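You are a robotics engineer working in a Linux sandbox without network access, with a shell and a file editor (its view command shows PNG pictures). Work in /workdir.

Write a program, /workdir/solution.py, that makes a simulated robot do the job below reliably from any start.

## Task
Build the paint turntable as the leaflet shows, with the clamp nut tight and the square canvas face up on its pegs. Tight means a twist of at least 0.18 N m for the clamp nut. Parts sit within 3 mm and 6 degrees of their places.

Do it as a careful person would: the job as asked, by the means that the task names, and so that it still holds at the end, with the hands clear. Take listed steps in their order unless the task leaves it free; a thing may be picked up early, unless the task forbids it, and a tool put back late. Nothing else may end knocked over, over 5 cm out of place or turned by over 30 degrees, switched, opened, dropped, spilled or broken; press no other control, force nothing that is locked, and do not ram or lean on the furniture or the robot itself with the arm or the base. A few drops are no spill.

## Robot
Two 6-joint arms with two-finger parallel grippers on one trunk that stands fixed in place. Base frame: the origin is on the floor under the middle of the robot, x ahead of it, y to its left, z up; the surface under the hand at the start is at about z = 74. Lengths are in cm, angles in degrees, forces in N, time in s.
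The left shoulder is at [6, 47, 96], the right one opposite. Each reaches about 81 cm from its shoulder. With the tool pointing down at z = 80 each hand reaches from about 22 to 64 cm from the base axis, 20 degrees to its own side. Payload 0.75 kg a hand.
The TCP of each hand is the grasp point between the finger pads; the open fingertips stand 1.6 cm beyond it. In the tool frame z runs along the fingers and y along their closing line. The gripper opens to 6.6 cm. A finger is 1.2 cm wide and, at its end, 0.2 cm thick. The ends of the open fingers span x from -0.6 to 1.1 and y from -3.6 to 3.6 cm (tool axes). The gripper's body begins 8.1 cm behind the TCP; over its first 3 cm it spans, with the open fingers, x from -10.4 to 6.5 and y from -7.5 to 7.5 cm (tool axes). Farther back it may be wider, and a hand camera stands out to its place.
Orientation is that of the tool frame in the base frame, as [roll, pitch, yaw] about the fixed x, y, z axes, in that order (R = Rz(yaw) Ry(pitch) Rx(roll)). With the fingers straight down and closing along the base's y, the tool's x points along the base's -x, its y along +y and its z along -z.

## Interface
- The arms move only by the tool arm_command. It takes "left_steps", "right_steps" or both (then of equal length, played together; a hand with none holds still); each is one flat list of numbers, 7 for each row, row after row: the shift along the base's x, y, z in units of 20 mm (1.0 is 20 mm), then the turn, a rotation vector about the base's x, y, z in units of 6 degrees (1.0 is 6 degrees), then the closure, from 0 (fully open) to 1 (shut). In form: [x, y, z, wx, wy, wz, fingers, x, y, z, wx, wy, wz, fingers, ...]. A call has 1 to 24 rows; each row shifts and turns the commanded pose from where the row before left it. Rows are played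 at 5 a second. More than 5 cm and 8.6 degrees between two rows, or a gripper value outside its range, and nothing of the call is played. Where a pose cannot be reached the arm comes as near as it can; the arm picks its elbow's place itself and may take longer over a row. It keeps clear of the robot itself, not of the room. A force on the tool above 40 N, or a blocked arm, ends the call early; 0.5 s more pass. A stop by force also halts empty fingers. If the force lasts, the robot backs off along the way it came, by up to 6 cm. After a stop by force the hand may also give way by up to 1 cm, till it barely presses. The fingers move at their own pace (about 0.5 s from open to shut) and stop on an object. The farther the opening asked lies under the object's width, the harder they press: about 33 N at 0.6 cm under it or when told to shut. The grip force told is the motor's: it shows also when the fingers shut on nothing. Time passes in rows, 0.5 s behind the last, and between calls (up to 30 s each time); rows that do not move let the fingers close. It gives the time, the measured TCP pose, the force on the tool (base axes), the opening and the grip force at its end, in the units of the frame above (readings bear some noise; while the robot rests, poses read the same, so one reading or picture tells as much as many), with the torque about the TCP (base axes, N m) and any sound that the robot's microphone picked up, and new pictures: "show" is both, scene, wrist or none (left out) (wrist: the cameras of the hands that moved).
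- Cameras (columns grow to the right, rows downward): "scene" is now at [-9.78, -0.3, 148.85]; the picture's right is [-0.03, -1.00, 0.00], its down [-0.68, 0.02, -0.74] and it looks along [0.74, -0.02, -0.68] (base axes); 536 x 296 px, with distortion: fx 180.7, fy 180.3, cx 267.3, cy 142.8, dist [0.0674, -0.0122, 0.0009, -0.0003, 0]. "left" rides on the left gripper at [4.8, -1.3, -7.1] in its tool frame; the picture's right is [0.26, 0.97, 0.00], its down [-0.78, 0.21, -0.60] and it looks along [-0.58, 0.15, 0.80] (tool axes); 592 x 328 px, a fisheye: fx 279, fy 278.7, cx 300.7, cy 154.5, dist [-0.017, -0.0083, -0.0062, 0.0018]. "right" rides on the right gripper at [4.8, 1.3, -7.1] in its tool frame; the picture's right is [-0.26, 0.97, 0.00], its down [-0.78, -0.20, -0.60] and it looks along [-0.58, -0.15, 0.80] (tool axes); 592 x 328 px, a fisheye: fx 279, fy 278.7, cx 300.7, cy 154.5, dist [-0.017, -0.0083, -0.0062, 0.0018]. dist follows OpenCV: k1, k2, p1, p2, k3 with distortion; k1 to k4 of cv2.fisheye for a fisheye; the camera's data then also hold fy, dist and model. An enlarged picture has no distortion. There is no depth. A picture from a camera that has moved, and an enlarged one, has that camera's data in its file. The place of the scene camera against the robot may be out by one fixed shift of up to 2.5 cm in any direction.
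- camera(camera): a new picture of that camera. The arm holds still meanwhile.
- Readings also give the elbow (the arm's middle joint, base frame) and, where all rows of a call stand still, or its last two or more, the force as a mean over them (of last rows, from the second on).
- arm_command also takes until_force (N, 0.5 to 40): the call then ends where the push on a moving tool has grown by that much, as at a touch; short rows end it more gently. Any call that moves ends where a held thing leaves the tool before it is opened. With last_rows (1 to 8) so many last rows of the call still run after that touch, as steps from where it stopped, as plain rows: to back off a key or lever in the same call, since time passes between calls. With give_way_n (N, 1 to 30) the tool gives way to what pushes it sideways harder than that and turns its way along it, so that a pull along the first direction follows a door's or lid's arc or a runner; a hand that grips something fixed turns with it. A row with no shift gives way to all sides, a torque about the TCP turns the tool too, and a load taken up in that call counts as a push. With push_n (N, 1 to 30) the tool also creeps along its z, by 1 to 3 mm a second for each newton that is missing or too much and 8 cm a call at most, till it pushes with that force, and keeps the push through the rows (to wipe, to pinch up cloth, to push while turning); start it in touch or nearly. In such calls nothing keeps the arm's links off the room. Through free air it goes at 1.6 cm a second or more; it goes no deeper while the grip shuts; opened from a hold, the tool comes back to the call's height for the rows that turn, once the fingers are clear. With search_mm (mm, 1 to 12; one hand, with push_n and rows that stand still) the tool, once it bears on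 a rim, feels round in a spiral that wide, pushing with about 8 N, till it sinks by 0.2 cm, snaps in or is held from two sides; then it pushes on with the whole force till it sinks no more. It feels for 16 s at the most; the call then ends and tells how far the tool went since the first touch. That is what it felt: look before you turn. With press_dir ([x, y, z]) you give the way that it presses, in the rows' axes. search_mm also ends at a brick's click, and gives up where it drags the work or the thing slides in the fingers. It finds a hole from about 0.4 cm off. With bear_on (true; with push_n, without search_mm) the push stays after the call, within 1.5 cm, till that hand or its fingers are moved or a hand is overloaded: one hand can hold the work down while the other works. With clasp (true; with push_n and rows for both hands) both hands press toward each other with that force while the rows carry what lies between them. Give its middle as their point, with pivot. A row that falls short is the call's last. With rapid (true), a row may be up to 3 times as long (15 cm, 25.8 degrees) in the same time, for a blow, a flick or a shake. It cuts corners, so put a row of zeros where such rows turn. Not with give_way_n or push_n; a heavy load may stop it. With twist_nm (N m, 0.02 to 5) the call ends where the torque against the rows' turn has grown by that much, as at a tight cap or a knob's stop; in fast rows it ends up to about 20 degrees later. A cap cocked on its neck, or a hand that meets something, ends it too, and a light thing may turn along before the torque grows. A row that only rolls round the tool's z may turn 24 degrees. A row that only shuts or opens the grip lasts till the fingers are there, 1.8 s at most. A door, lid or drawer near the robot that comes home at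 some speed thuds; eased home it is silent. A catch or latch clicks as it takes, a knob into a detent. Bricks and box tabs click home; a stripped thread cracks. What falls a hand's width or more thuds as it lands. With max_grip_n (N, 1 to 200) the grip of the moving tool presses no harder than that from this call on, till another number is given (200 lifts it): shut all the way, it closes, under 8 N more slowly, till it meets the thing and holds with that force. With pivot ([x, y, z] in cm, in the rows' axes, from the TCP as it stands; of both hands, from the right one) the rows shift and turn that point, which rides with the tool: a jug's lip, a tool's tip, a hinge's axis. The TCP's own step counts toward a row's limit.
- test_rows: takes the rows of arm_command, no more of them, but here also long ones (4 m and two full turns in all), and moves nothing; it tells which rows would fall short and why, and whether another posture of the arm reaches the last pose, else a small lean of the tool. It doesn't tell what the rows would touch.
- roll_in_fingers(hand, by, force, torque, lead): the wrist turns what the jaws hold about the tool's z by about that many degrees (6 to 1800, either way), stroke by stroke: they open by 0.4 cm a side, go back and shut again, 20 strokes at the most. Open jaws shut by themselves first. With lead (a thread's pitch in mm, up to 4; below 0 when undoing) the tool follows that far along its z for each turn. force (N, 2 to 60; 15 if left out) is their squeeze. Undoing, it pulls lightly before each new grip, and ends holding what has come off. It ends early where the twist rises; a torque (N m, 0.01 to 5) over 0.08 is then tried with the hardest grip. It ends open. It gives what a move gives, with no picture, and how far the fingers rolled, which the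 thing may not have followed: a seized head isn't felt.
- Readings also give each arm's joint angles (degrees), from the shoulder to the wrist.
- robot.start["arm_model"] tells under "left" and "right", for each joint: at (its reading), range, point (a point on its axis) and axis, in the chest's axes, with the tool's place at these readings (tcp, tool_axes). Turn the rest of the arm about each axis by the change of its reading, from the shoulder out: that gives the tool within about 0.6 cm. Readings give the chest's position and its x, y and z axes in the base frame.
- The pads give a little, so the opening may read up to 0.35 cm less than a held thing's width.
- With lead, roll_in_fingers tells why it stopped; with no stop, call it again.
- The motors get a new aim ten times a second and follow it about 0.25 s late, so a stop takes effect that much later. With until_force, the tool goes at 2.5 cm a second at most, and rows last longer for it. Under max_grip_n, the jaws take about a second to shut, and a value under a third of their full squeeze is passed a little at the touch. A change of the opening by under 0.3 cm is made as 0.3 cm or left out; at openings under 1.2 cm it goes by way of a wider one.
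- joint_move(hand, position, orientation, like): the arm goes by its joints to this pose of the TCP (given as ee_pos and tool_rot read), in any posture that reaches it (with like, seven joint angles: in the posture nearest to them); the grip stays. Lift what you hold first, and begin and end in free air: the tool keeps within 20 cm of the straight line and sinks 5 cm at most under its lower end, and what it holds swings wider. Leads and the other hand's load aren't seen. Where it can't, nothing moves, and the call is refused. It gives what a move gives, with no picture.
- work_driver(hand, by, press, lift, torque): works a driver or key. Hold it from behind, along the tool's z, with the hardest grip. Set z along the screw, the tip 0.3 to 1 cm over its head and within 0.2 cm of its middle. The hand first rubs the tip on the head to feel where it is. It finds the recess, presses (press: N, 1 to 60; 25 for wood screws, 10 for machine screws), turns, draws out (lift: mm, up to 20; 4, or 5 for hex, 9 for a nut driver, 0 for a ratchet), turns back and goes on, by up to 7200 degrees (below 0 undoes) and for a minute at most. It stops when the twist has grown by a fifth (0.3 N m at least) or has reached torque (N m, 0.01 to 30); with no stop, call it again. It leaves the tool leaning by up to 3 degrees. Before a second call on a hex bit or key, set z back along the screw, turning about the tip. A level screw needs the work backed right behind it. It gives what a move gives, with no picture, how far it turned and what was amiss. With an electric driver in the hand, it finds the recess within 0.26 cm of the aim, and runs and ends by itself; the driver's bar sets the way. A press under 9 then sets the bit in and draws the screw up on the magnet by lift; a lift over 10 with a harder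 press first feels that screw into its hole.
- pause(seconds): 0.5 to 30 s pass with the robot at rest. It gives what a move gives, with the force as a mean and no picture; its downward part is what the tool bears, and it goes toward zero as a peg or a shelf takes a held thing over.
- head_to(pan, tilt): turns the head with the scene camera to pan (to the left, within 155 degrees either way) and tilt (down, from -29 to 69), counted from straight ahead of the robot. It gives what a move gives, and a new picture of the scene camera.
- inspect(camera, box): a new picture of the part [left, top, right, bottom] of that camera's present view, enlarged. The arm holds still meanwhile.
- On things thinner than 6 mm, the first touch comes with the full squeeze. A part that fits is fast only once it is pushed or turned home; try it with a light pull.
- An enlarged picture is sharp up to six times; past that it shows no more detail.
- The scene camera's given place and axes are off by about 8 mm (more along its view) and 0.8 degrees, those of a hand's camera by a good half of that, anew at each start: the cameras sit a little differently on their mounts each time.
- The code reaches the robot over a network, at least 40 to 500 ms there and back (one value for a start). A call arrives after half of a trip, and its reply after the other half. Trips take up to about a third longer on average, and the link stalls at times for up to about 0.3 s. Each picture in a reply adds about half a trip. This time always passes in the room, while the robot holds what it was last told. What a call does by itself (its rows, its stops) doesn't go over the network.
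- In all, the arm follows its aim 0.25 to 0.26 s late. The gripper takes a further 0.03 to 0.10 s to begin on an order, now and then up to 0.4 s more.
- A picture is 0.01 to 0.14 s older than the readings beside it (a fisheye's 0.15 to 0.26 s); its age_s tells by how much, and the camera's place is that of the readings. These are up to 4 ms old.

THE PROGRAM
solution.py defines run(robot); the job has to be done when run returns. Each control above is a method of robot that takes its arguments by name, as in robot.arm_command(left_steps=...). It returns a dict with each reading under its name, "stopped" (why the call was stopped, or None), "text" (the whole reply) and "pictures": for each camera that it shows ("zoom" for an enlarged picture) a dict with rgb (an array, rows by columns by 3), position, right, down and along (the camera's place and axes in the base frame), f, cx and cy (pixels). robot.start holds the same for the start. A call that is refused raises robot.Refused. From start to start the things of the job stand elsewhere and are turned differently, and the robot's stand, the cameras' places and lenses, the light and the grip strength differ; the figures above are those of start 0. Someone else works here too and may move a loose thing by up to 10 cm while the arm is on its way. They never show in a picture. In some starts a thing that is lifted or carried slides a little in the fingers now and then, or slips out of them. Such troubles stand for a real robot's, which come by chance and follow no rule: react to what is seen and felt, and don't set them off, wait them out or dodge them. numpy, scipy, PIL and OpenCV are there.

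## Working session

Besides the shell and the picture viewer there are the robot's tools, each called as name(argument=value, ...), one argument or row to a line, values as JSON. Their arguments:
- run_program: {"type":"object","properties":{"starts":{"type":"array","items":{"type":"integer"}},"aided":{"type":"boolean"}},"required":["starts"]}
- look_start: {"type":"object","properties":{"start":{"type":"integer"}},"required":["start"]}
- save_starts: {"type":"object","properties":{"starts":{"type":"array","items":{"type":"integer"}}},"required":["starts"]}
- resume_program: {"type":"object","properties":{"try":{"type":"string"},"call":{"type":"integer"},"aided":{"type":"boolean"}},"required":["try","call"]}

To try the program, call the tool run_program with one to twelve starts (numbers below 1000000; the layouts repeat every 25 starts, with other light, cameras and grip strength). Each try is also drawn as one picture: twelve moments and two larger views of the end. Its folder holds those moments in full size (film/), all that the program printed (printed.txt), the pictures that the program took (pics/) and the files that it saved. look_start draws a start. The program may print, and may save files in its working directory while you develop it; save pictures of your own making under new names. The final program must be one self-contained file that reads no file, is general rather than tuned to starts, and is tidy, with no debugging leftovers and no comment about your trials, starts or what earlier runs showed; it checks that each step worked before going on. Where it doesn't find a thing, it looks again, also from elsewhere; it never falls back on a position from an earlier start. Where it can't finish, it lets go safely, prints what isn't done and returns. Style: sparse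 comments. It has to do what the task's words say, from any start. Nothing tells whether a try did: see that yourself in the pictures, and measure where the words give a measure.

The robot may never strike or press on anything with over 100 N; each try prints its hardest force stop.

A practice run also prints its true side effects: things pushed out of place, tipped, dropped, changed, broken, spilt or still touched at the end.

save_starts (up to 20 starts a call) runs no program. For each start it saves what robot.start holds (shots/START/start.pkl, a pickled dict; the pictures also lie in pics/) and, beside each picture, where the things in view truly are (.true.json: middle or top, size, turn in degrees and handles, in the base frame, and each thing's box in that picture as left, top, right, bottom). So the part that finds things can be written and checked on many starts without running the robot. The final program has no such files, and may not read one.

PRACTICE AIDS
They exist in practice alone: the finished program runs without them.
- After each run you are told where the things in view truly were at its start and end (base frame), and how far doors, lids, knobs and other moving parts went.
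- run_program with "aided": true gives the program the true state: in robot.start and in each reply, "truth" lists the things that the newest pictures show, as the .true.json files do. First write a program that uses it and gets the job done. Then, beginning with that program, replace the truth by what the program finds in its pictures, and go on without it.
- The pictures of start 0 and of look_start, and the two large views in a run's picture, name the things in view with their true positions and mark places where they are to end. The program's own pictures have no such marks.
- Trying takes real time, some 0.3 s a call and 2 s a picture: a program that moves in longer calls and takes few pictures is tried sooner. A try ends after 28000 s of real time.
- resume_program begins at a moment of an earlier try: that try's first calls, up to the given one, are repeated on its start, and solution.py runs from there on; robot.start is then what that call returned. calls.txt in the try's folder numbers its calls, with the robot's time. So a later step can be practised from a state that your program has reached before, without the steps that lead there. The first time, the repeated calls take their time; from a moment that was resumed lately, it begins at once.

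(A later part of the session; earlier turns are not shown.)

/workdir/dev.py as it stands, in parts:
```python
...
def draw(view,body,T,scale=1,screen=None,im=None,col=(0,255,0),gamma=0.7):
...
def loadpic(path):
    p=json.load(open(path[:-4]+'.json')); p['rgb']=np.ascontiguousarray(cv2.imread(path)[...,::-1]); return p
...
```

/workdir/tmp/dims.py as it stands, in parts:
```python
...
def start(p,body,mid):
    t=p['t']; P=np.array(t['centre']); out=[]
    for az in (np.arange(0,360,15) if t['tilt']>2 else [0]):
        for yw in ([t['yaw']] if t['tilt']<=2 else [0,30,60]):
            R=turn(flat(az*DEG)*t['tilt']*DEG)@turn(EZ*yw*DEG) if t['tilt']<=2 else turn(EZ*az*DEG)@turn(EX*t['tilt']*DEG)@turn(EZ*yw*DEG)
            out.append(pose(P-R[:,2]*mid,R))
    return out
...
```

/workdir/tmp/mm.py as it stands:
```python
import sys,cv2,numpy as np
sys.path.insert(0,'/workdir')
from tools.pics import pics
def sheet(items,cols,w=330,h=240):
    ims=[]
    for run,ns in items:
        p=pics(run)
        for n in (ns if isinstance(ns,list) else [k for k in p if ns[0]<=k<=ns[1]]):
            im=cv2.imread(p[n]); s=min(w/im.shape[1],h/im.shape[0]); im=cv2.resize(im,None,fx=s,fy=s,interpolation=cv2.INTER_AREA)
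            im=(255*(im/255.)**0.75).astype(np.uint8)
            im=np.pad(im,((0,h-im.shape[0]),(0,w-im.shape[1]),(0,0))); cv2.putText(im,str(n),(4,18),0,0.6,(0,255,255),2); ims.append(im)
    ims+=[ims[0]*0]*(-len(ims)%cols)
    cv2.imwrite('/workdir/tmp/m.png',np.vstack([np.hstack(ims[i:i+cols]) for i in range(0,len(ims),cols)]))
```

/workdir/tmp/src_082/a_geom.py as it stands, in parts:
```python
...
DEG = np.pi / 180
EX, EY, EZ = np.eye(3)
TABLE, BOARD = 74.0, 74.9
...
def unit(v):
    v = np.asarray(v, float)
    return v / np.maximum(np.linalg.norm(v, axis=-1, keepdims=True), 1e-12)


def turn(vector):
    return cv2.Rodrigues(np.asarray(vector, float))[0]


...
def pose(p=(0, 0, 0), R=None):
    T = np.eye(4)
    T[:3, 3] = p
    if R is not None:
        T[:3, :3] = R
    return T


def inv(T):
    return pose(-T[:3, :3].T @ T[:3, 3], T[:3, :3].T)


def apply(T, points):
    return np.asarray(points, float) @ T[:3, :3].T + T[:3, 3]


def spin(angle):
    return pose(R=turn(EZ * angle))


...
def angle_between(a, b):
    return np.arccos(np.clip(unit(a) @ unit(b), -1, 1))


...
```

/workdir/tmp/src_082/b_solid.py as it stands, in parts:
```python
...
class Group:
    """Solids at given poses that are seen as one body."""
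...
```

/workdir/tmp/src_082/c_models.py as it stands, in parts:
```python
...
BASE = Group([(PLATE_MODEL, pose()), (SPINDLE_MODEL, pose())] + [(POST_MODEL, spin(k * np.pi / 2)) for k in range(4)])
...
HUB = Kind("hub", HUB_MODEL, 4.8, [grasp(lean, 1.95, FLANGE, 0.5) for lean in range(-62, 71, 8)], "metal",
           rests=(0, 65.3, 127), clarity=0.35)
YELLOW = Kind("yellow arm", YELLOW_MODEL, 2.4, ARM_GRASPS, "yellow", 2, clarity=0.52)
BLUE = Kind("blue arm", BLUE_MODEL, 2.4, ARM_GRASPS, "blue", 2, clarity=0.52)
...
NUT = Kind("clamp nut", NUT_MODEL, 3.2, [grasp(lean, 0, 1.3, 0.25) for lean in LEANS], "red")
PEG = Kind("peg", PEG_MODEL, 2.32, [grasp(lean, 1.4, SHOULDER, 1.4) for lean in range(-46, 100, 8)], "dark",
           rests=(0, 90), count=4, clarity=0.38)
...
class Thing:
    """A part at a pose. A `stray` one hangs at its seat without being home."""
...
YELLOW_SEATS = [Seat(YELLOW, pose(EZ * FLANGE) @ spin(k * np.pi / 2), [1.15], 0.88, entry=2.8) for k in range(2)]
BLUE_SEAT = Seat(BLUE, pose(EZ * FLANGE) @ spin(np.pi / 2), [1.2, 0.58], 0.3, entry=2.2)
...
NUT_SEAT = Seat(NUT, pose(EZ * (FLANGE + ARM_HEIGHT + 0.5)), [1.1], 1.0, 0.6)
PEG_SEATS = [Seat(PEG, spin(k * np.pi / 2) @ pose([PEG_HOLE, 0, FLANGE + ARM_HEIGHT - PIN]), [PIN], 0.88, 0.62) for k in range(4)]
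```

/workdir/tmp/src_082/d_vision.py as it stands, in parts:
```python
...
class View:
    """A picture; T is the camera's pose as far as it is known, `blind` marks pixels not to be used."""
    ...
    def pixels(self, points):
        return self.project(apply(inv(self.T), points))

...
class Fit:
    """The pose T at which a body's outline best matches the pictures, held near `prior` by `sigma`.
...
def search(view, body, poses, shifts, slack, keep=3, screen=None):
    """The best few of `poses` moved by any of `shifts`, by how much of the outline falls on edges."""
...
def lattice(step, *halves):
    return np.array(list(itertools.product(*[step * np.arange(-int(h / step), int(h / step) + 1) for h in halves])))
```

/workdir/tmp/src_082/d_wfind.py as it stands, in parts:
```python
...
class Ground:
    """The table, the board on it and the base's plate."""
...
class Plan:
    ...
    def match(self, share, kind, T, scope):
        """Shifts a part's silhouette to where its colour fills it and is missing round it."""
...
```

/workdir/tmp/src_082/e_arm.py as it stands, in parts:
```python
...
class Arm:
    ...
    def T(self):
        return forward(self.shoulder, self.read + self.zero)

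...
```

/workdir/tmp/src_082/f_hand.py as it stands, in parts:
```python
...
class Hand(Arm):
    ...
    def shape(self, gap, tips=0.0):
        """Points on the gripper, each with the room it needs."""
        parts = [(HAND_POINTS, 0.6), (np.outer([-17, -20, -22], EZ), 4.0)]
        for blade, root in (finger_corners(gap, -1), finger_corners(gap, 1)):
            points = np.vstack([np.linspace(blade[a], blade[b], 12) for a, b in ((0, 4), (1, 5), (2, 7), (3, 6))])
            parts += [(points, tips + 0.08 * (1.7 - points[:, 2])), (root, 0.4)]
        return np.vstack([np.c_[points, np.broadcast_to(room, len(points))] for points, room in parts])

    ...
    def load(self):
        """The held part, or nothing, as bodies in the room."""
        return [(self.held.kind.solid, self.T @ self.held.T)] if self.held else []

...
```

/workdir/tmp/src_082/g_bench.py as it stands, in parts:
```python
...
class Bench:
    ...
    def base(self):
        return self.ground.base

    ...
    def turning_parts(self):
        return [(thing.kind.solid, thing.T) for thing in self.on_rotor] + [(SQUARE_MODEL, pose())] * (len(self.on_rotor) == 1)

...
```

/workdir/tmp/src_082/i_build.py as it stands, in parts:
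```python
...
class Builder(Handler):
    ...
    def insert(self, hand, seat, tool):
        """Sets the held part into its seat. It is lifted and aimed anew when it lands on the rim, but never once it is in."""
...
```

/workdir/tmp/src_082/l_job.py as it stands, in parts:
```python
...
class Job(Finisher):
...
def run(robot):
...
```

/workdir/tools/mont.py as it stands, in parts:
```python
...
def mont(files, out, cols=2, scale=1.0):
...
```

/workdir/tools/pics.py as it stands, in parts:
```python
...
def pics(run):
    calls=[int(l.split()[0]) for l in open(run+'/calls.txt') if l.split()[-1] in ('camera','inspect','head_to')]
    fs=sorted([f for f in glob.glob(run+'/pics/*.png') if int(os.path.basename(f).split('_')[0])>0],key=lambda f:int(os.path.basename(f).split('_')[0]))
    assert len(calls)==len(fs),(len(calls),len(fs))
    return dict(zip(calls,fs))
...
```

View /workdir/tmp/m1.png

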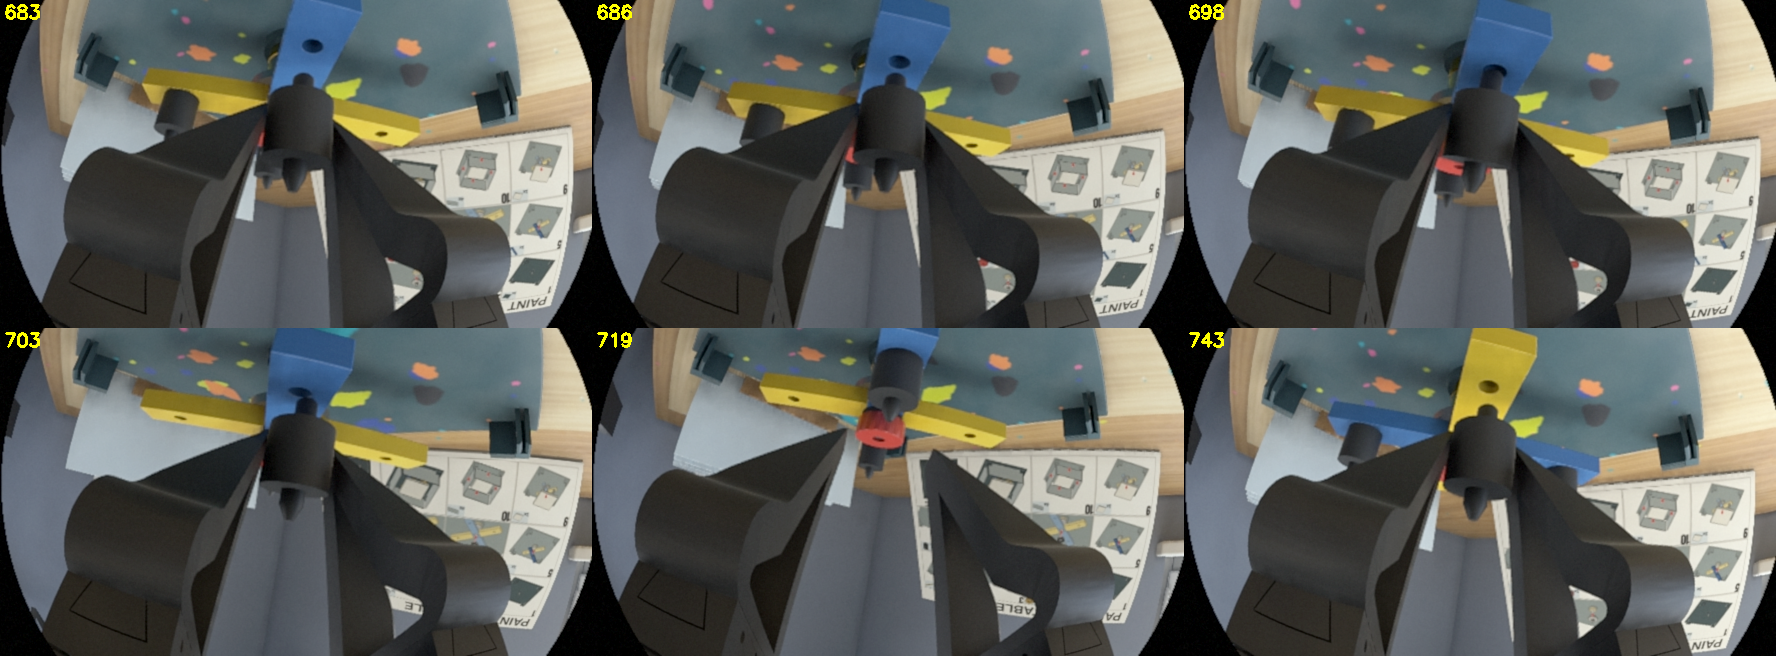

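View /workdir/tmp/m.png

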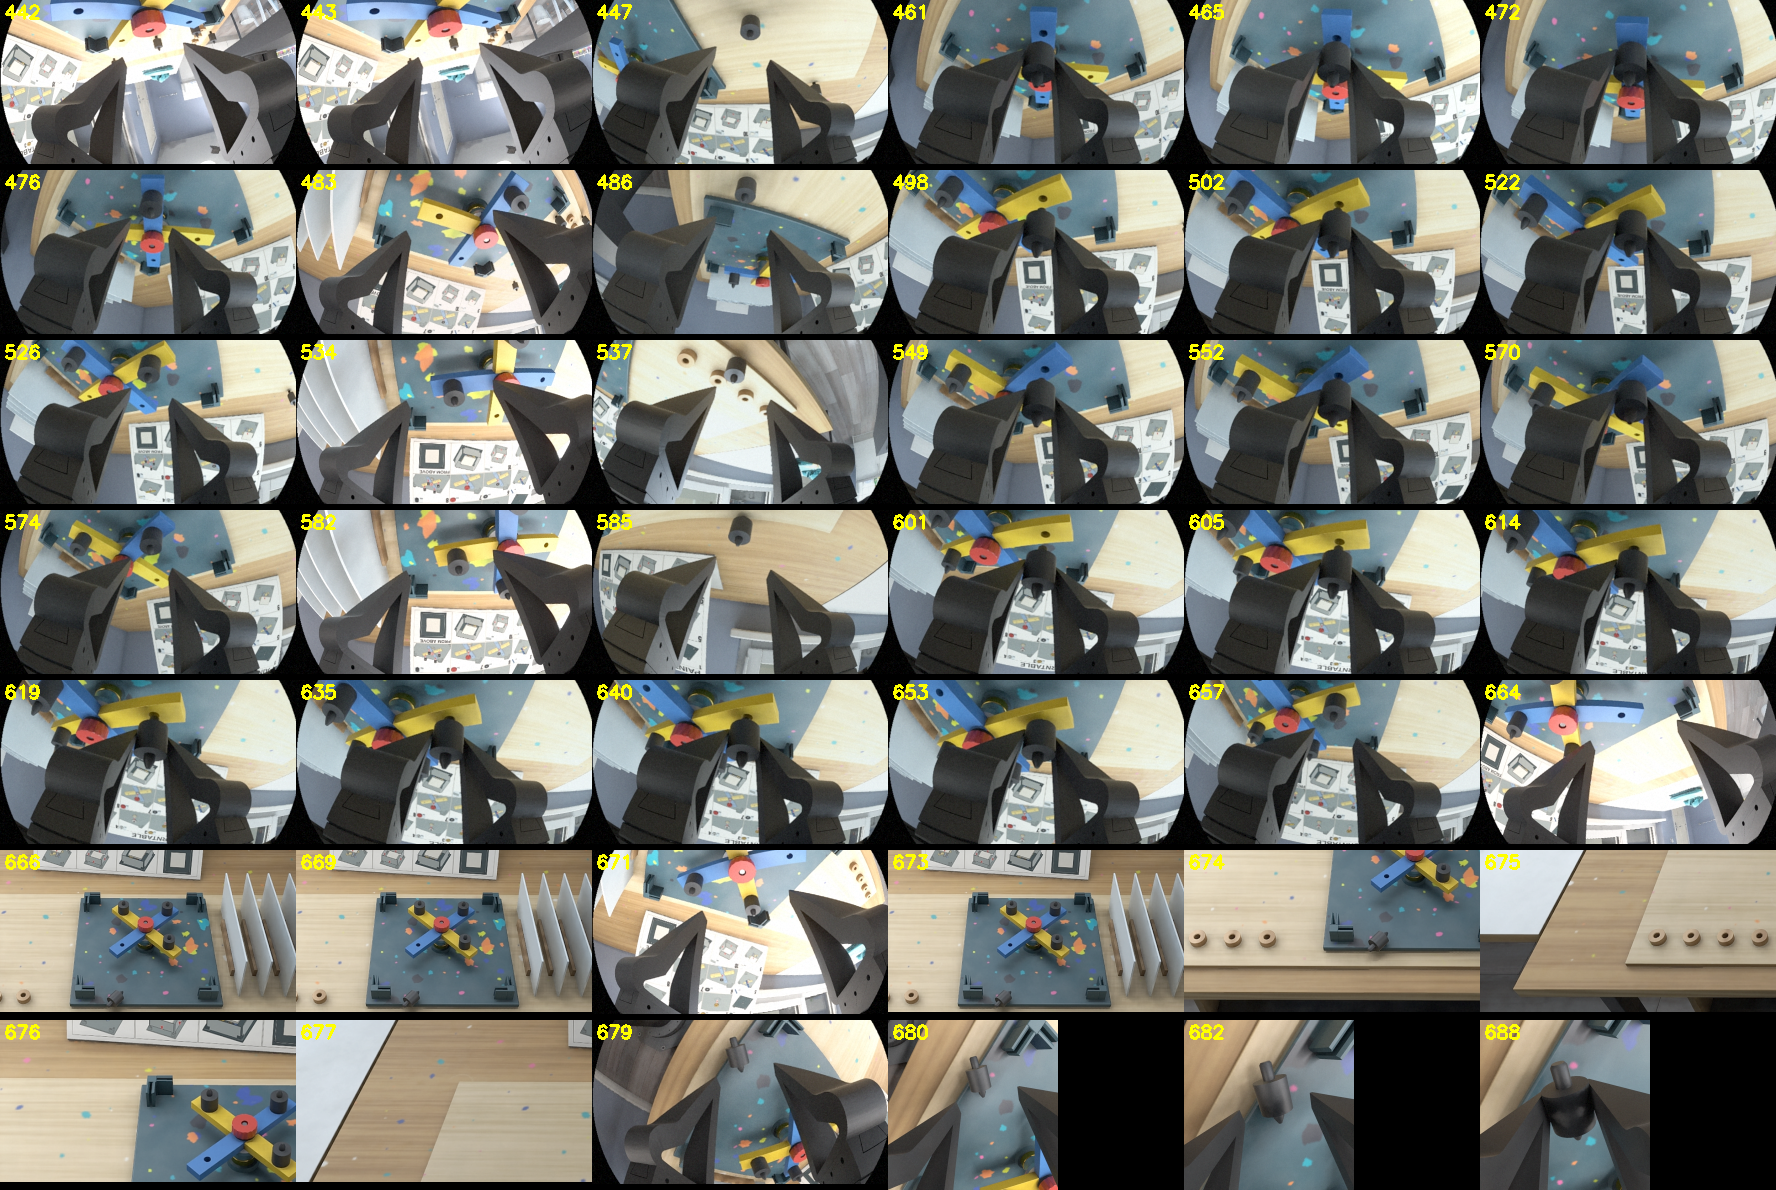

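```bash
cd /workdir && for d in runs/07[2-9]* runs/08*; do f=$d/log.txt; [ -f $f ] || f=$d/printed.txt; n=$(grep -c 'left its hole' $f); b=$(grep -c 'The turntable is built' $f); echo -n "$(basename $d):$n/$b "; done; echo; python -c "
import sys; sys.path.insert(0,'tmp')
from mm import *
p=pics('runs/082_start235')
sheet([('runs/082_start235',[k for k in p if 792<k<850])],6,296,170)"
```

```text
072_start12:0/0 072_start13:0/1 072_start15:0/1 072_start17:0/1 072_start3:0/0 072_start5:0/0 073_start10:0/0 073_start2:0/0 073_start3:0/0 073_start4:0/0 074_start28:0/0 074_start29:0/1 074_start32:0/0 074_start36:0/0 074_start41:0/1 074_start44:0/1 075_start27:0/1 075_start31:0/1 075_start33:0/1 075_start35:0/0 075_start57:0/1 075_start61:0/0 076_start30:0/1 076_start37:1/1 076_start43:0/1 076_start53:0/0 076_start60:1/1 076_start86:0/1 077_start25:0/1 077_start26:0/1 077_start34:0/1 077_start39:0/1 077_start55:0/1 077_start78:0/1 078_start51:0/1 078_start52:0/1 078_start62:0/1 078_start65:0/1 078_start67:0/1 078_start85:0/1 079_start103:0/1 079_start20:0/0 079_start21:0/1 079_start22:0/1 079_start23:0/0 079_start24:0/1 080_start101:0/0 080_start104:0/1 080_start113:0/0 080_start45:0/1 080_start48:0/0 081_start0:0/0 082_start200:0/1 082_start207:0/1 082_start214:1/1 082_start221:0/1 082_start228:2/1 082_start235:1/0 
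```

View /workdir/tmp/m.png

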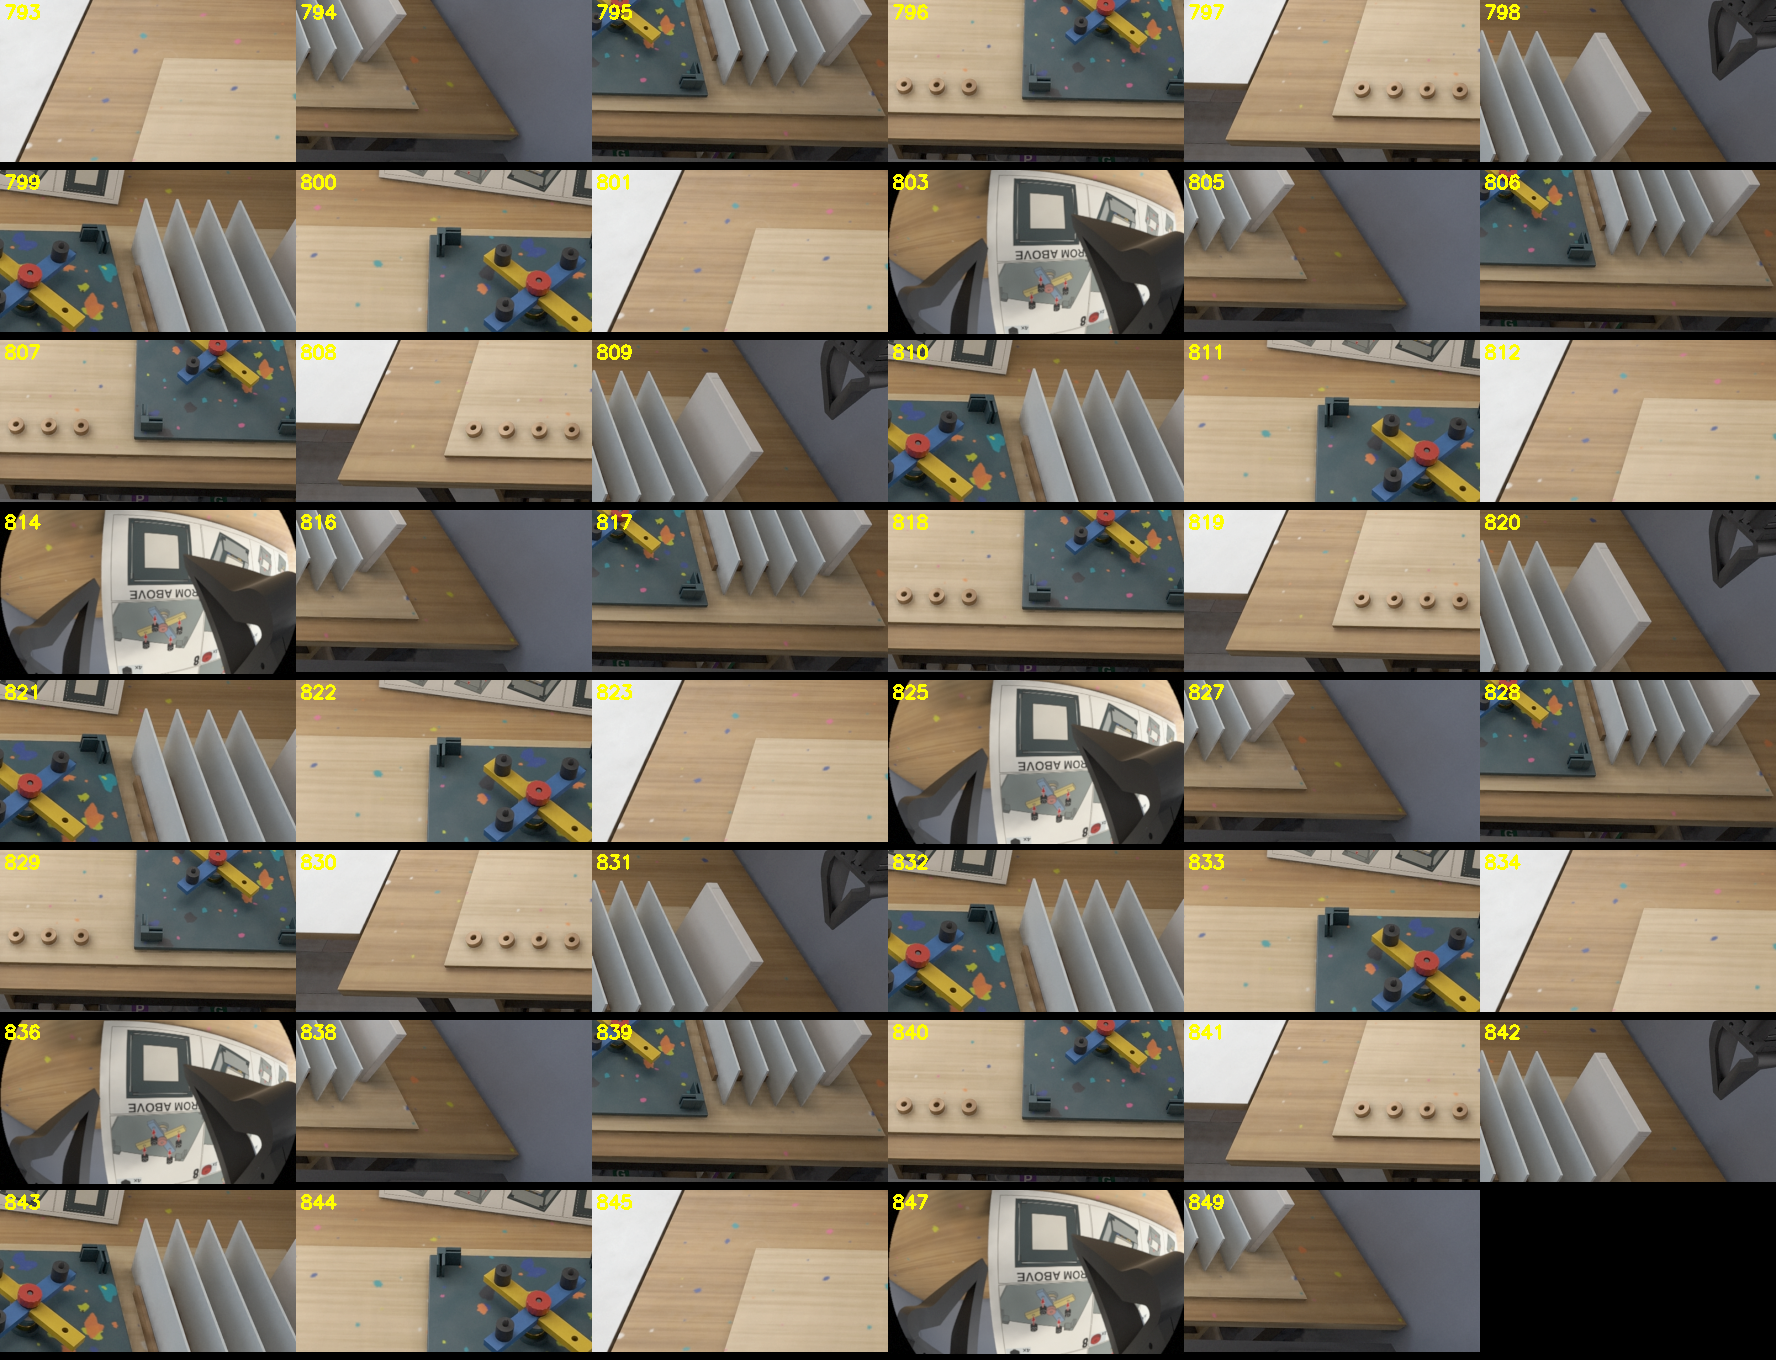

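```bash
cd /workdir && python -c "
import sys; sys.path.insert(0,'tmp')
from mm import *
p=pics('runs/082_start228')
sheet([('runs/082_start228',[k for k in p if 490<k<810 and ('zoom' not in p[k])])],7,254,141)"; cp tmp/m.png tmp/m1.png;  python -c "
import sys; sys.path.insert(0,'tmp')
from mm import *
sheet([('runs/082_start235',[687,699,704,716]),('runs/082_start214',[606,615,620,636,641,654])],5,350,350)"; cat tmp/replay.py | head -40
```

```text
from dev import *
import re
from tools.pics import pics
class Play:
    Refused=Exception
    def __init__(s,run): s.p=pics(run); s.n=0; s.truth=[]
    def camera(s,camera): s.n+=1; return {'pictures':{camera:loadpic(s.p[s.n])}}
    def inspect(s,camera,box): s.n+=1; return {'pictures':{'zoom':loadpic(s.p[s.n])}}
def at(b,play,n,gap):
    """hand set as at the wide picture of call n"""
    f=play.p[n]; h=b.left if 'left' in f.split('/')[-1] else b.right
    h.told=View(loadpic(f)).T@inv(h.lens.T); h.read=inverse(h.shoulder,h.told); h.gap=gap; h.robot=b.robot=play; play.n=n-1
    return h
def notes(run,name):
    for l in open(run+'/log.txt'):
        m=re.match(r' \* (\d+)\s+(.*?) \[(.*?)\] (\S+) gap (\S+) \[(.*?)\](.*)',l)
        if m and m.group(2)==name: yield int(m.group(1)),np.array(m.group(3).split(),float),float(m.group(4)),float(m.group(5)),np.array(m.group(6).split(),float),eval(m.group(7))
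```

View /workdir/tmp/m1.png

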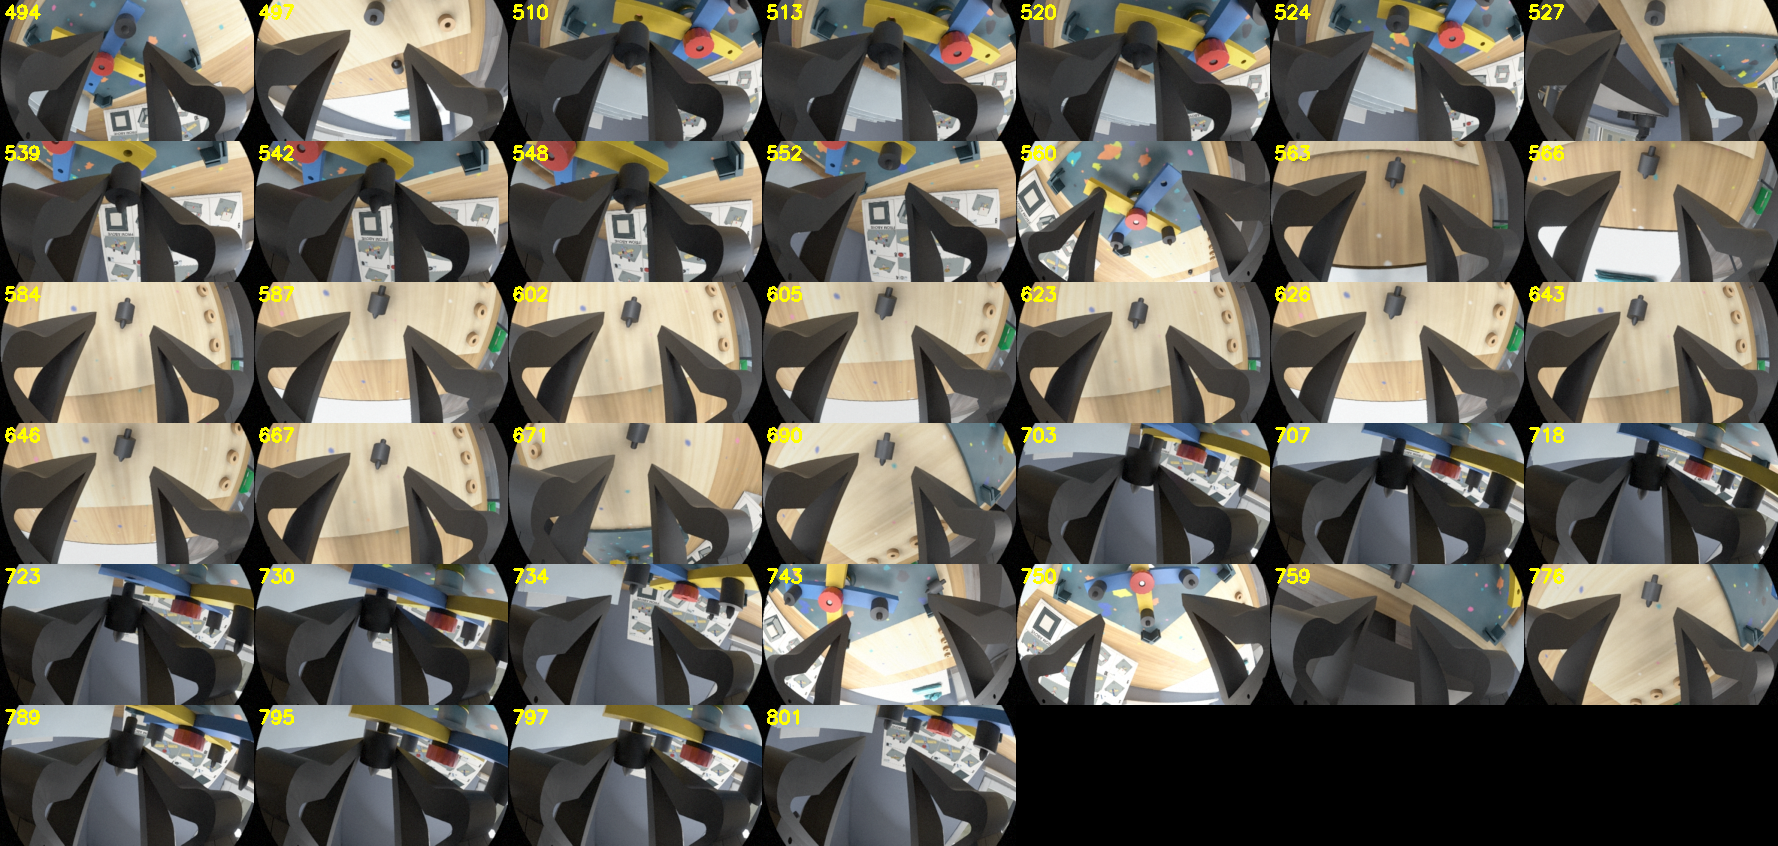

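View /workdir/tmp/m.png

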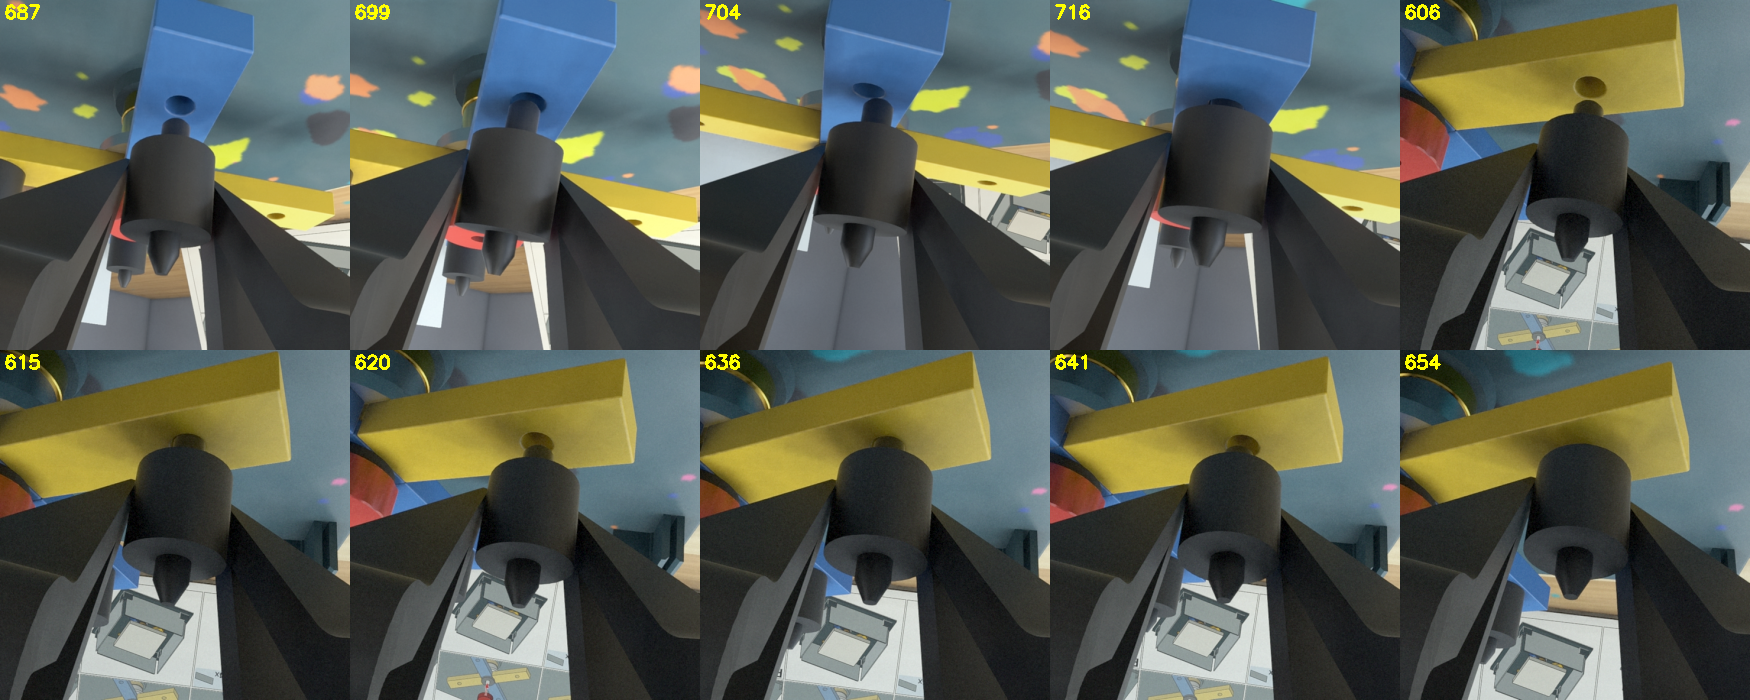

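```bash
cd /workdir && python - <<'EOF'
import re,glob,numpy as np
np.set_printoptions(precision=2,suppress=True,linewidth=200)
tot=0;land=0
for f in sorted(glob.glob('runs/07[678]*/log.txt')):
    seq=[];out=[]
    for l in open(f):
        m=re.match(r' \* (\d+) +peg \[(.*?)\] ([\d.]+) gap',l)
        if l.startswith('leg peg') and 'True' in l: lean=re.search(r'lean (\d+)',l)[1]; hand=l.split()[2]
        if m: seq.append((int(m[1]),np.array(m[2].split(),float)))
        if 'sight_part' in l and ' peg ' in l and seq:
            tot+=1; n=(len(seq)-1)//2; land+=n>1
            if n>1: out.append(f'   {hand} {lean}: '+' | '.join(f'{k} {v[:3]} {np.hypot(*v[3:5]):.0f}' for k,v in seq[1:]))
            seq=[]
        if 'left its hole' in l: out.append('   EJECT')
    print(f.split('/')[1]); print('\n'.join(o[:330] for o in out)) if out else 0
print(tot,land)
EOF
```

```text
076_start30
076_start37
   EJECT
076_start43
076_start53
076_start60
   EJECT
076_start86
077_start25
077_start26
077_start34
077_start39
077_start55
077_start78
078_start51
078_start52
078_start62
   left 26: 482 [-0.01 -0.08  1.41] 0 | 497 [ 0.26 -0.33  1.02] 4 | 503 [0.17 0.08 1.47] 6 | 508 [-0.04  0.01  0.56] 2
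078_start65
078_start67
078_start85
70 1
```

```bash
cd /workdir && python - <<'EOF'
import re,glob,numpy as np
np.set_printoptions(precision=2,suppress=True,linewidth=200)
for f in sorted(glob.glob('runs/07[78]*/log.txt'))+['runs/076_start37/log.txt','runs/076_start60/log.txt']:
    seq=[];out=[]
    for l in open(f):
        m=re.match(r' \* (\d+) +peg \[(.*?)\] ([\d.]+) gap \S+ \[(.*?)\]',l)
        if l.startswith('leg peg') and 'True' in l: lean=re.search(r'lean (\d+)',l)[1]; hand=l.split()[2]
        if m: seq.append((int(m[1]),np.array(m[2].split(),float),np.array(m[4].split(),float)))
        if 'sight_part' in l and ' peg ' in l and seq:
            r=np.hypot(*(seq[-1][2][:2]-[6,47 if hand=='left' else -47]))
            out.append(f'{hand[0]}{lean} r{r:.0f} n{seq[2][0]-seq[1][0]-2} {seq[2][1][:3]}{np.hypot(*seq[2][1][3:5]):.0f}')
            seq=[]
    print(f.split('/')[1][2:],' ; '.join(out))
EOF
```

```text
7_start25 l10 r59 n3 [-0.04  0.01  0.67]1 ; l26 r64 n6 [ 0.06 -0.06  0.5 ]0 ; l10 r58 n5 [0.03 0.03 0.46]1 ; l10 r59 n3 [-0.04  0.02  0.67]1
7_start26 l26 r62 n3 [-0.05  0.07  0.55]1 ; r26 r54 n4 [-0.05  0.02  0.63]0 ; l26 r63 n3 [0.01 0.   0.63]1 ; l26 r62 n6 [ 0.01 -0.03  0.63]1
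7_start34 l18 r61 n7 [ 0.06 -0.02  0.61]2 ; l17 r61 n3 [ 0.06 -0.04  0.76]9 ; l18 r61 n6 [0.01 0.01 0.58]4 ; l25 r61 n8 [-0.03 -0.01  0.74]2
7_start39 l26 r63 n9 [-0.01  0.04  0.67]1 ; l34 r65 n8 [0.05 0.02 0.64]0 ; l26 r63 n10 [ 0.07 -0.02  0.55]4 ; l34 r63 n6 [-0.03  0.02  0.7 ]0
7_start55 r27 r59 n6 [-0.04 -0.04  0.68]1 ; l42 r69 n9 [ 0.   -0.01  0.62]1 ; l42 r69 n13 [-0.02  0.01  0.75]2 ; l42 r69 n4 [ 0.01 -0.04  0.66]1
7_start78 l2 r56 n8 [-0.02  0.02  0.58]0 ; l18 r59 n5 [0.07 0.01 0.44]1 ; l58 r65 n7 [ 0.05 -0.01  0.58]2 ; l50 r59 n6 [0.02 0.03 0.64]1
8_start51 l26 r63 n6 [-0.   -0.01  0.65]2 ; l34 r65 n6 [0.01 0.   0.49]1 ; r26 r58 n14 [-0.   -0.04  0.7 ]2 ; l26 r63 n5 [-0.01  0.03  0.64]3
8_start52 r18 r61 n7 [-0.04 -0.03  0.49]1 ; l34 r66 n3 [0.03 0.01 0.56]1 ; l34 r65 n4 [-0.03  0.02  0.59]2 ; l66 r65 n7 [ 0.05 -0.08  0.64]2
8_start62 l26 r62 n13 [ 0.26 -0.33  1.02]4 ; l50 r63 n3 [-0.07  0.04  0.69]0 ; l34 r63 n3 [-0.03 -0.03  0.76]1 ; l50 r63 n4 [-0.17  0.07  0.63]1
8_start65 l26 r62 n11 [ 0.02 -0.07  0.36]2 ; l26 r63 n4 [-0.04  0.03  0.43]1 ; l26 r63 n12 [-0.03  0.04  0.56]1 ; l26 r63 n7 [-0.03  0.02  0.63]1
8_start67 l25 r62 n6 [-0.    0.04  0.7 ]0 ; l26 r62 n6 [ 0.03 -0.03  0.69]1 ; l26 r62 n3 [0.02 0.05 0.56]3 ; l58 r64 n9 [-0.02 -0.02  0.63]0
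8_start85 r18 r48 n5 [-0.03 -0.02  0.67]0 ; l33 r67 n11 [-0.   -0.05  0.72]2 ; l34 r66 n6 [ 0.03 -0.07  0.53]7 ; l34 r66 n8 [-0.03 -0.02  0.65]5
6_start37 l26 r63 n4 [0.03 0.   0.41]1 ; l50 r65 n4 [ 0.01 -0.06  0.43]0 ; l58 r62 n4 [-0.03 -0.03  0.4 ]2 ; l34 r63 n5 [-0.    0.02  0.41]7 ; l66 r64 n10 [-0.   -0.01  0.3 ]3
6_start60 r18 r48 n4 [ 0.01 -0.06  0.41]1 ; l42 r68 n5 [ 0.01 -0.01  0.44]1 ; l34 r66 n9 [ 0.   -0.01  0.4 ]5 ; l34 r67 n9 [ 0.01 -0.08  0.43]3 ; r66 r51 n4 [0.   0.03 0.04]1
```

```bash
cd /workdir && cat > tmp/pegm.py <<'EOF'
from dev import *
from tools.pics import pics
class R: start=pickle.load(open(sorted(glob.glob('shots/*/start.pkl'))[0],'rb'))
def placed(run,n,bx,by):
    p=pics(run); b=Job(R); b.ground=Ground(pose([bx,by,BOARD])); b.anchor=b.base
    b.on_rotor=[Thing(HUB,pose()),Thing(YELLOW,YELLOW_SEATS[0].T),Thing(BLUE,BLUE_SEAT.T),Thing(NUT,NUT_SEAT.T)]
    w=View(loadpic(p[n-1])); v=View(loadpic(p[n])); eye=pose(w.T[:3,3]); best=None
    poses=[eye@pose(R=turn(x))@inv(eye)@b.base for x in lattice(3*DEG,*[6.1*DEG]*3)]
    f=max((Fit([w],BASE,T,[2]*3+[0.05]*3,(14,6,3)) for T in search(w,BASE,poses,lattice(0.6,1.8,1.8,1.8),5,12)),key=lambda f:f.score)
    v.T=b.base@inv(f.T)@v.T; w.T=b.base@inv(f.T)@w.T
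    body=Group(b.turning_parts()); T0=b.base@b.rotor
    st=search(w,body,[T0@spin(a*DEG) for a in range(0,90,2)],lattice(0.3,0.6,0.6,0.6),3,5)
    g=max((Fit([w,v],body,T,[.5]*3+[.05]*3,(12,6,4)) for T in st),key=lambda f:f.score)
    seats=[g.T@s.T for s in PEG_SEATS]; seat=min(seats,key=lambda S:np.linalg.norm(v.pixels(apply(S,[[0,0,2]]))[0]-v.rgb.shape[0]/2)+20*np.linalg.norm(S[:3,3]-v.T[:3,3]))
    st=search(v,PEG.solid,[seat@pose(R=turn(x)) for x in lattice(5*DEG,11*DEG,11*DEG,0)],lattice(0.1,0.4,0.4,0.7)+EZ*1.1,6,6)
    h=max((Fit([v],PEG.solid,T,[.5]*3+[.2]*3,(12,6,4)) for T in st),key=lambda f:f.score)
    out=unit((seat[:3,3]-g.T[:3,3])*[1,1,0]); d=h.T[:3,3]-seat[:3,3]
    print(run[-3:],n,'base %.2f rotor %.2f peg %.2f'%(f.score,g.score,h.score),'rotor tilt %.1f'%(angle_between(g.T[:3,2],EZ)/DEG),'radial %.2f tang %.2f z %.2f'%(d@out,d@np.cross(EZ,out),d[2]),'peg tilt %.0f'%(angle_between(h.T[:3,2],g.T[:3,2])/DEG),'seat z %.2f'%seat[2,3])
    return draw(v,body,g.T,im=draw(v,PEG.solid,h.T),col=(255,255,0))
ims=[placed('runs/082_start235',n,45.8,-14) for n in (687,699,704,716)]+[placed('runs/082_start214',n,50.8,-4) for n in (606,615,620,636,641,654)]
mont(ims,'tmp/m.png',5,0.5)
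EOF
python - < tmp/pegm.py
```

```text
235 687 base 0.42 rotor 0.35 peg 0.66 rotor tilt 0.9 radial -0.04 tang 0.02 z 1.71 peg tilt 1 seat z 80.36
235 699 base 0.44 rotor 0.40 peg 0.69 rotor tilt 1.2 radial -0.09 tang 0.05 z 1.09 peg tilt 13 seat z 80.27
235 704 base 0.31 rotor 0.27 peg 0.25 rotor tilt 1.1 radial 0.08 tang -0.06 z 1.59 peg tilt 17 seat z 80.11
235 716 base 0.45 rotor 0.39 peg 0.64 rotor tilt 0.3 radial -0.02 tang -0.04 z 0.59 peg tilt 3 seat z 80.38
214 606 base 0.38 rotor 0.24 peg 0.25 rotor tilt 2.5 radial -0.29 tang -0.38 z 1.54 peg tilt 10 seat z 80.86
214 615 base 0.34 rotor 0.34 peg 0.69 rotor tilt 2.4 radial 0.60 tang 0.09 z 0.99 peg tilt 2 seat z 79.99
214 620 base 0.40 rotor 0.57 peg 0.72 rotor tilt 2.3 radial 0.10 tang -0.03 z 1.34 peg tilt 4 seat z 79.74
214 636 base 0.34 rotor 0.34 peg 0.71 rotor tilt 4.4 radial 1.03 tang 0.29 z 1.16 peg tilt 4 seat z 79.02
214 641 base 0.34 rotor 0.37 peg 0.69 rotor tilt 3.7 radial 0.23 tang 0.10 z 1.34 peg tilt 9 seat z 79.85
214 654 base 0.29 rotor 0.27 peg 0.55 rotor tilt 1.8 radial 1.04 tang 0.18 z 0.91 peg tilt 8 seat z 80.25
```

```bash
cd /workdir && ls runs/082_start235/film; python -c "
import sys; sys.path.insert(0,'tmp')
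from mm import *
p=pics('runs/082_start235')
r=[k for k in p if k>700 and 'right' in p[k].split('/')[-1]]; print(r[:40])
sheet([('runs/082_start235',[727,775,780,787,803,799])],3,592,328)"
```

```text
00_0s.png
01_66s.png
02_131s.png
03_266s.png
04_515s.png
05_805s.png
06_995s.png
07_1394s.png
08_1905s.png
09_2478s.png
10_2753s.png
11_3202s.png
[727, 775, 780, 787, 803, 814, 825, 836, 847, 858, 869, 880, 891, 902, 913, 924, 935, 946, 954, 970, 981, 983, 994, 1005, 1016, 1024, 1040, 1051, 1062, 1073, 1084, 1095, 1106, 1117, 1128, 1139, 1150, 1161, 1172, 1183]
```

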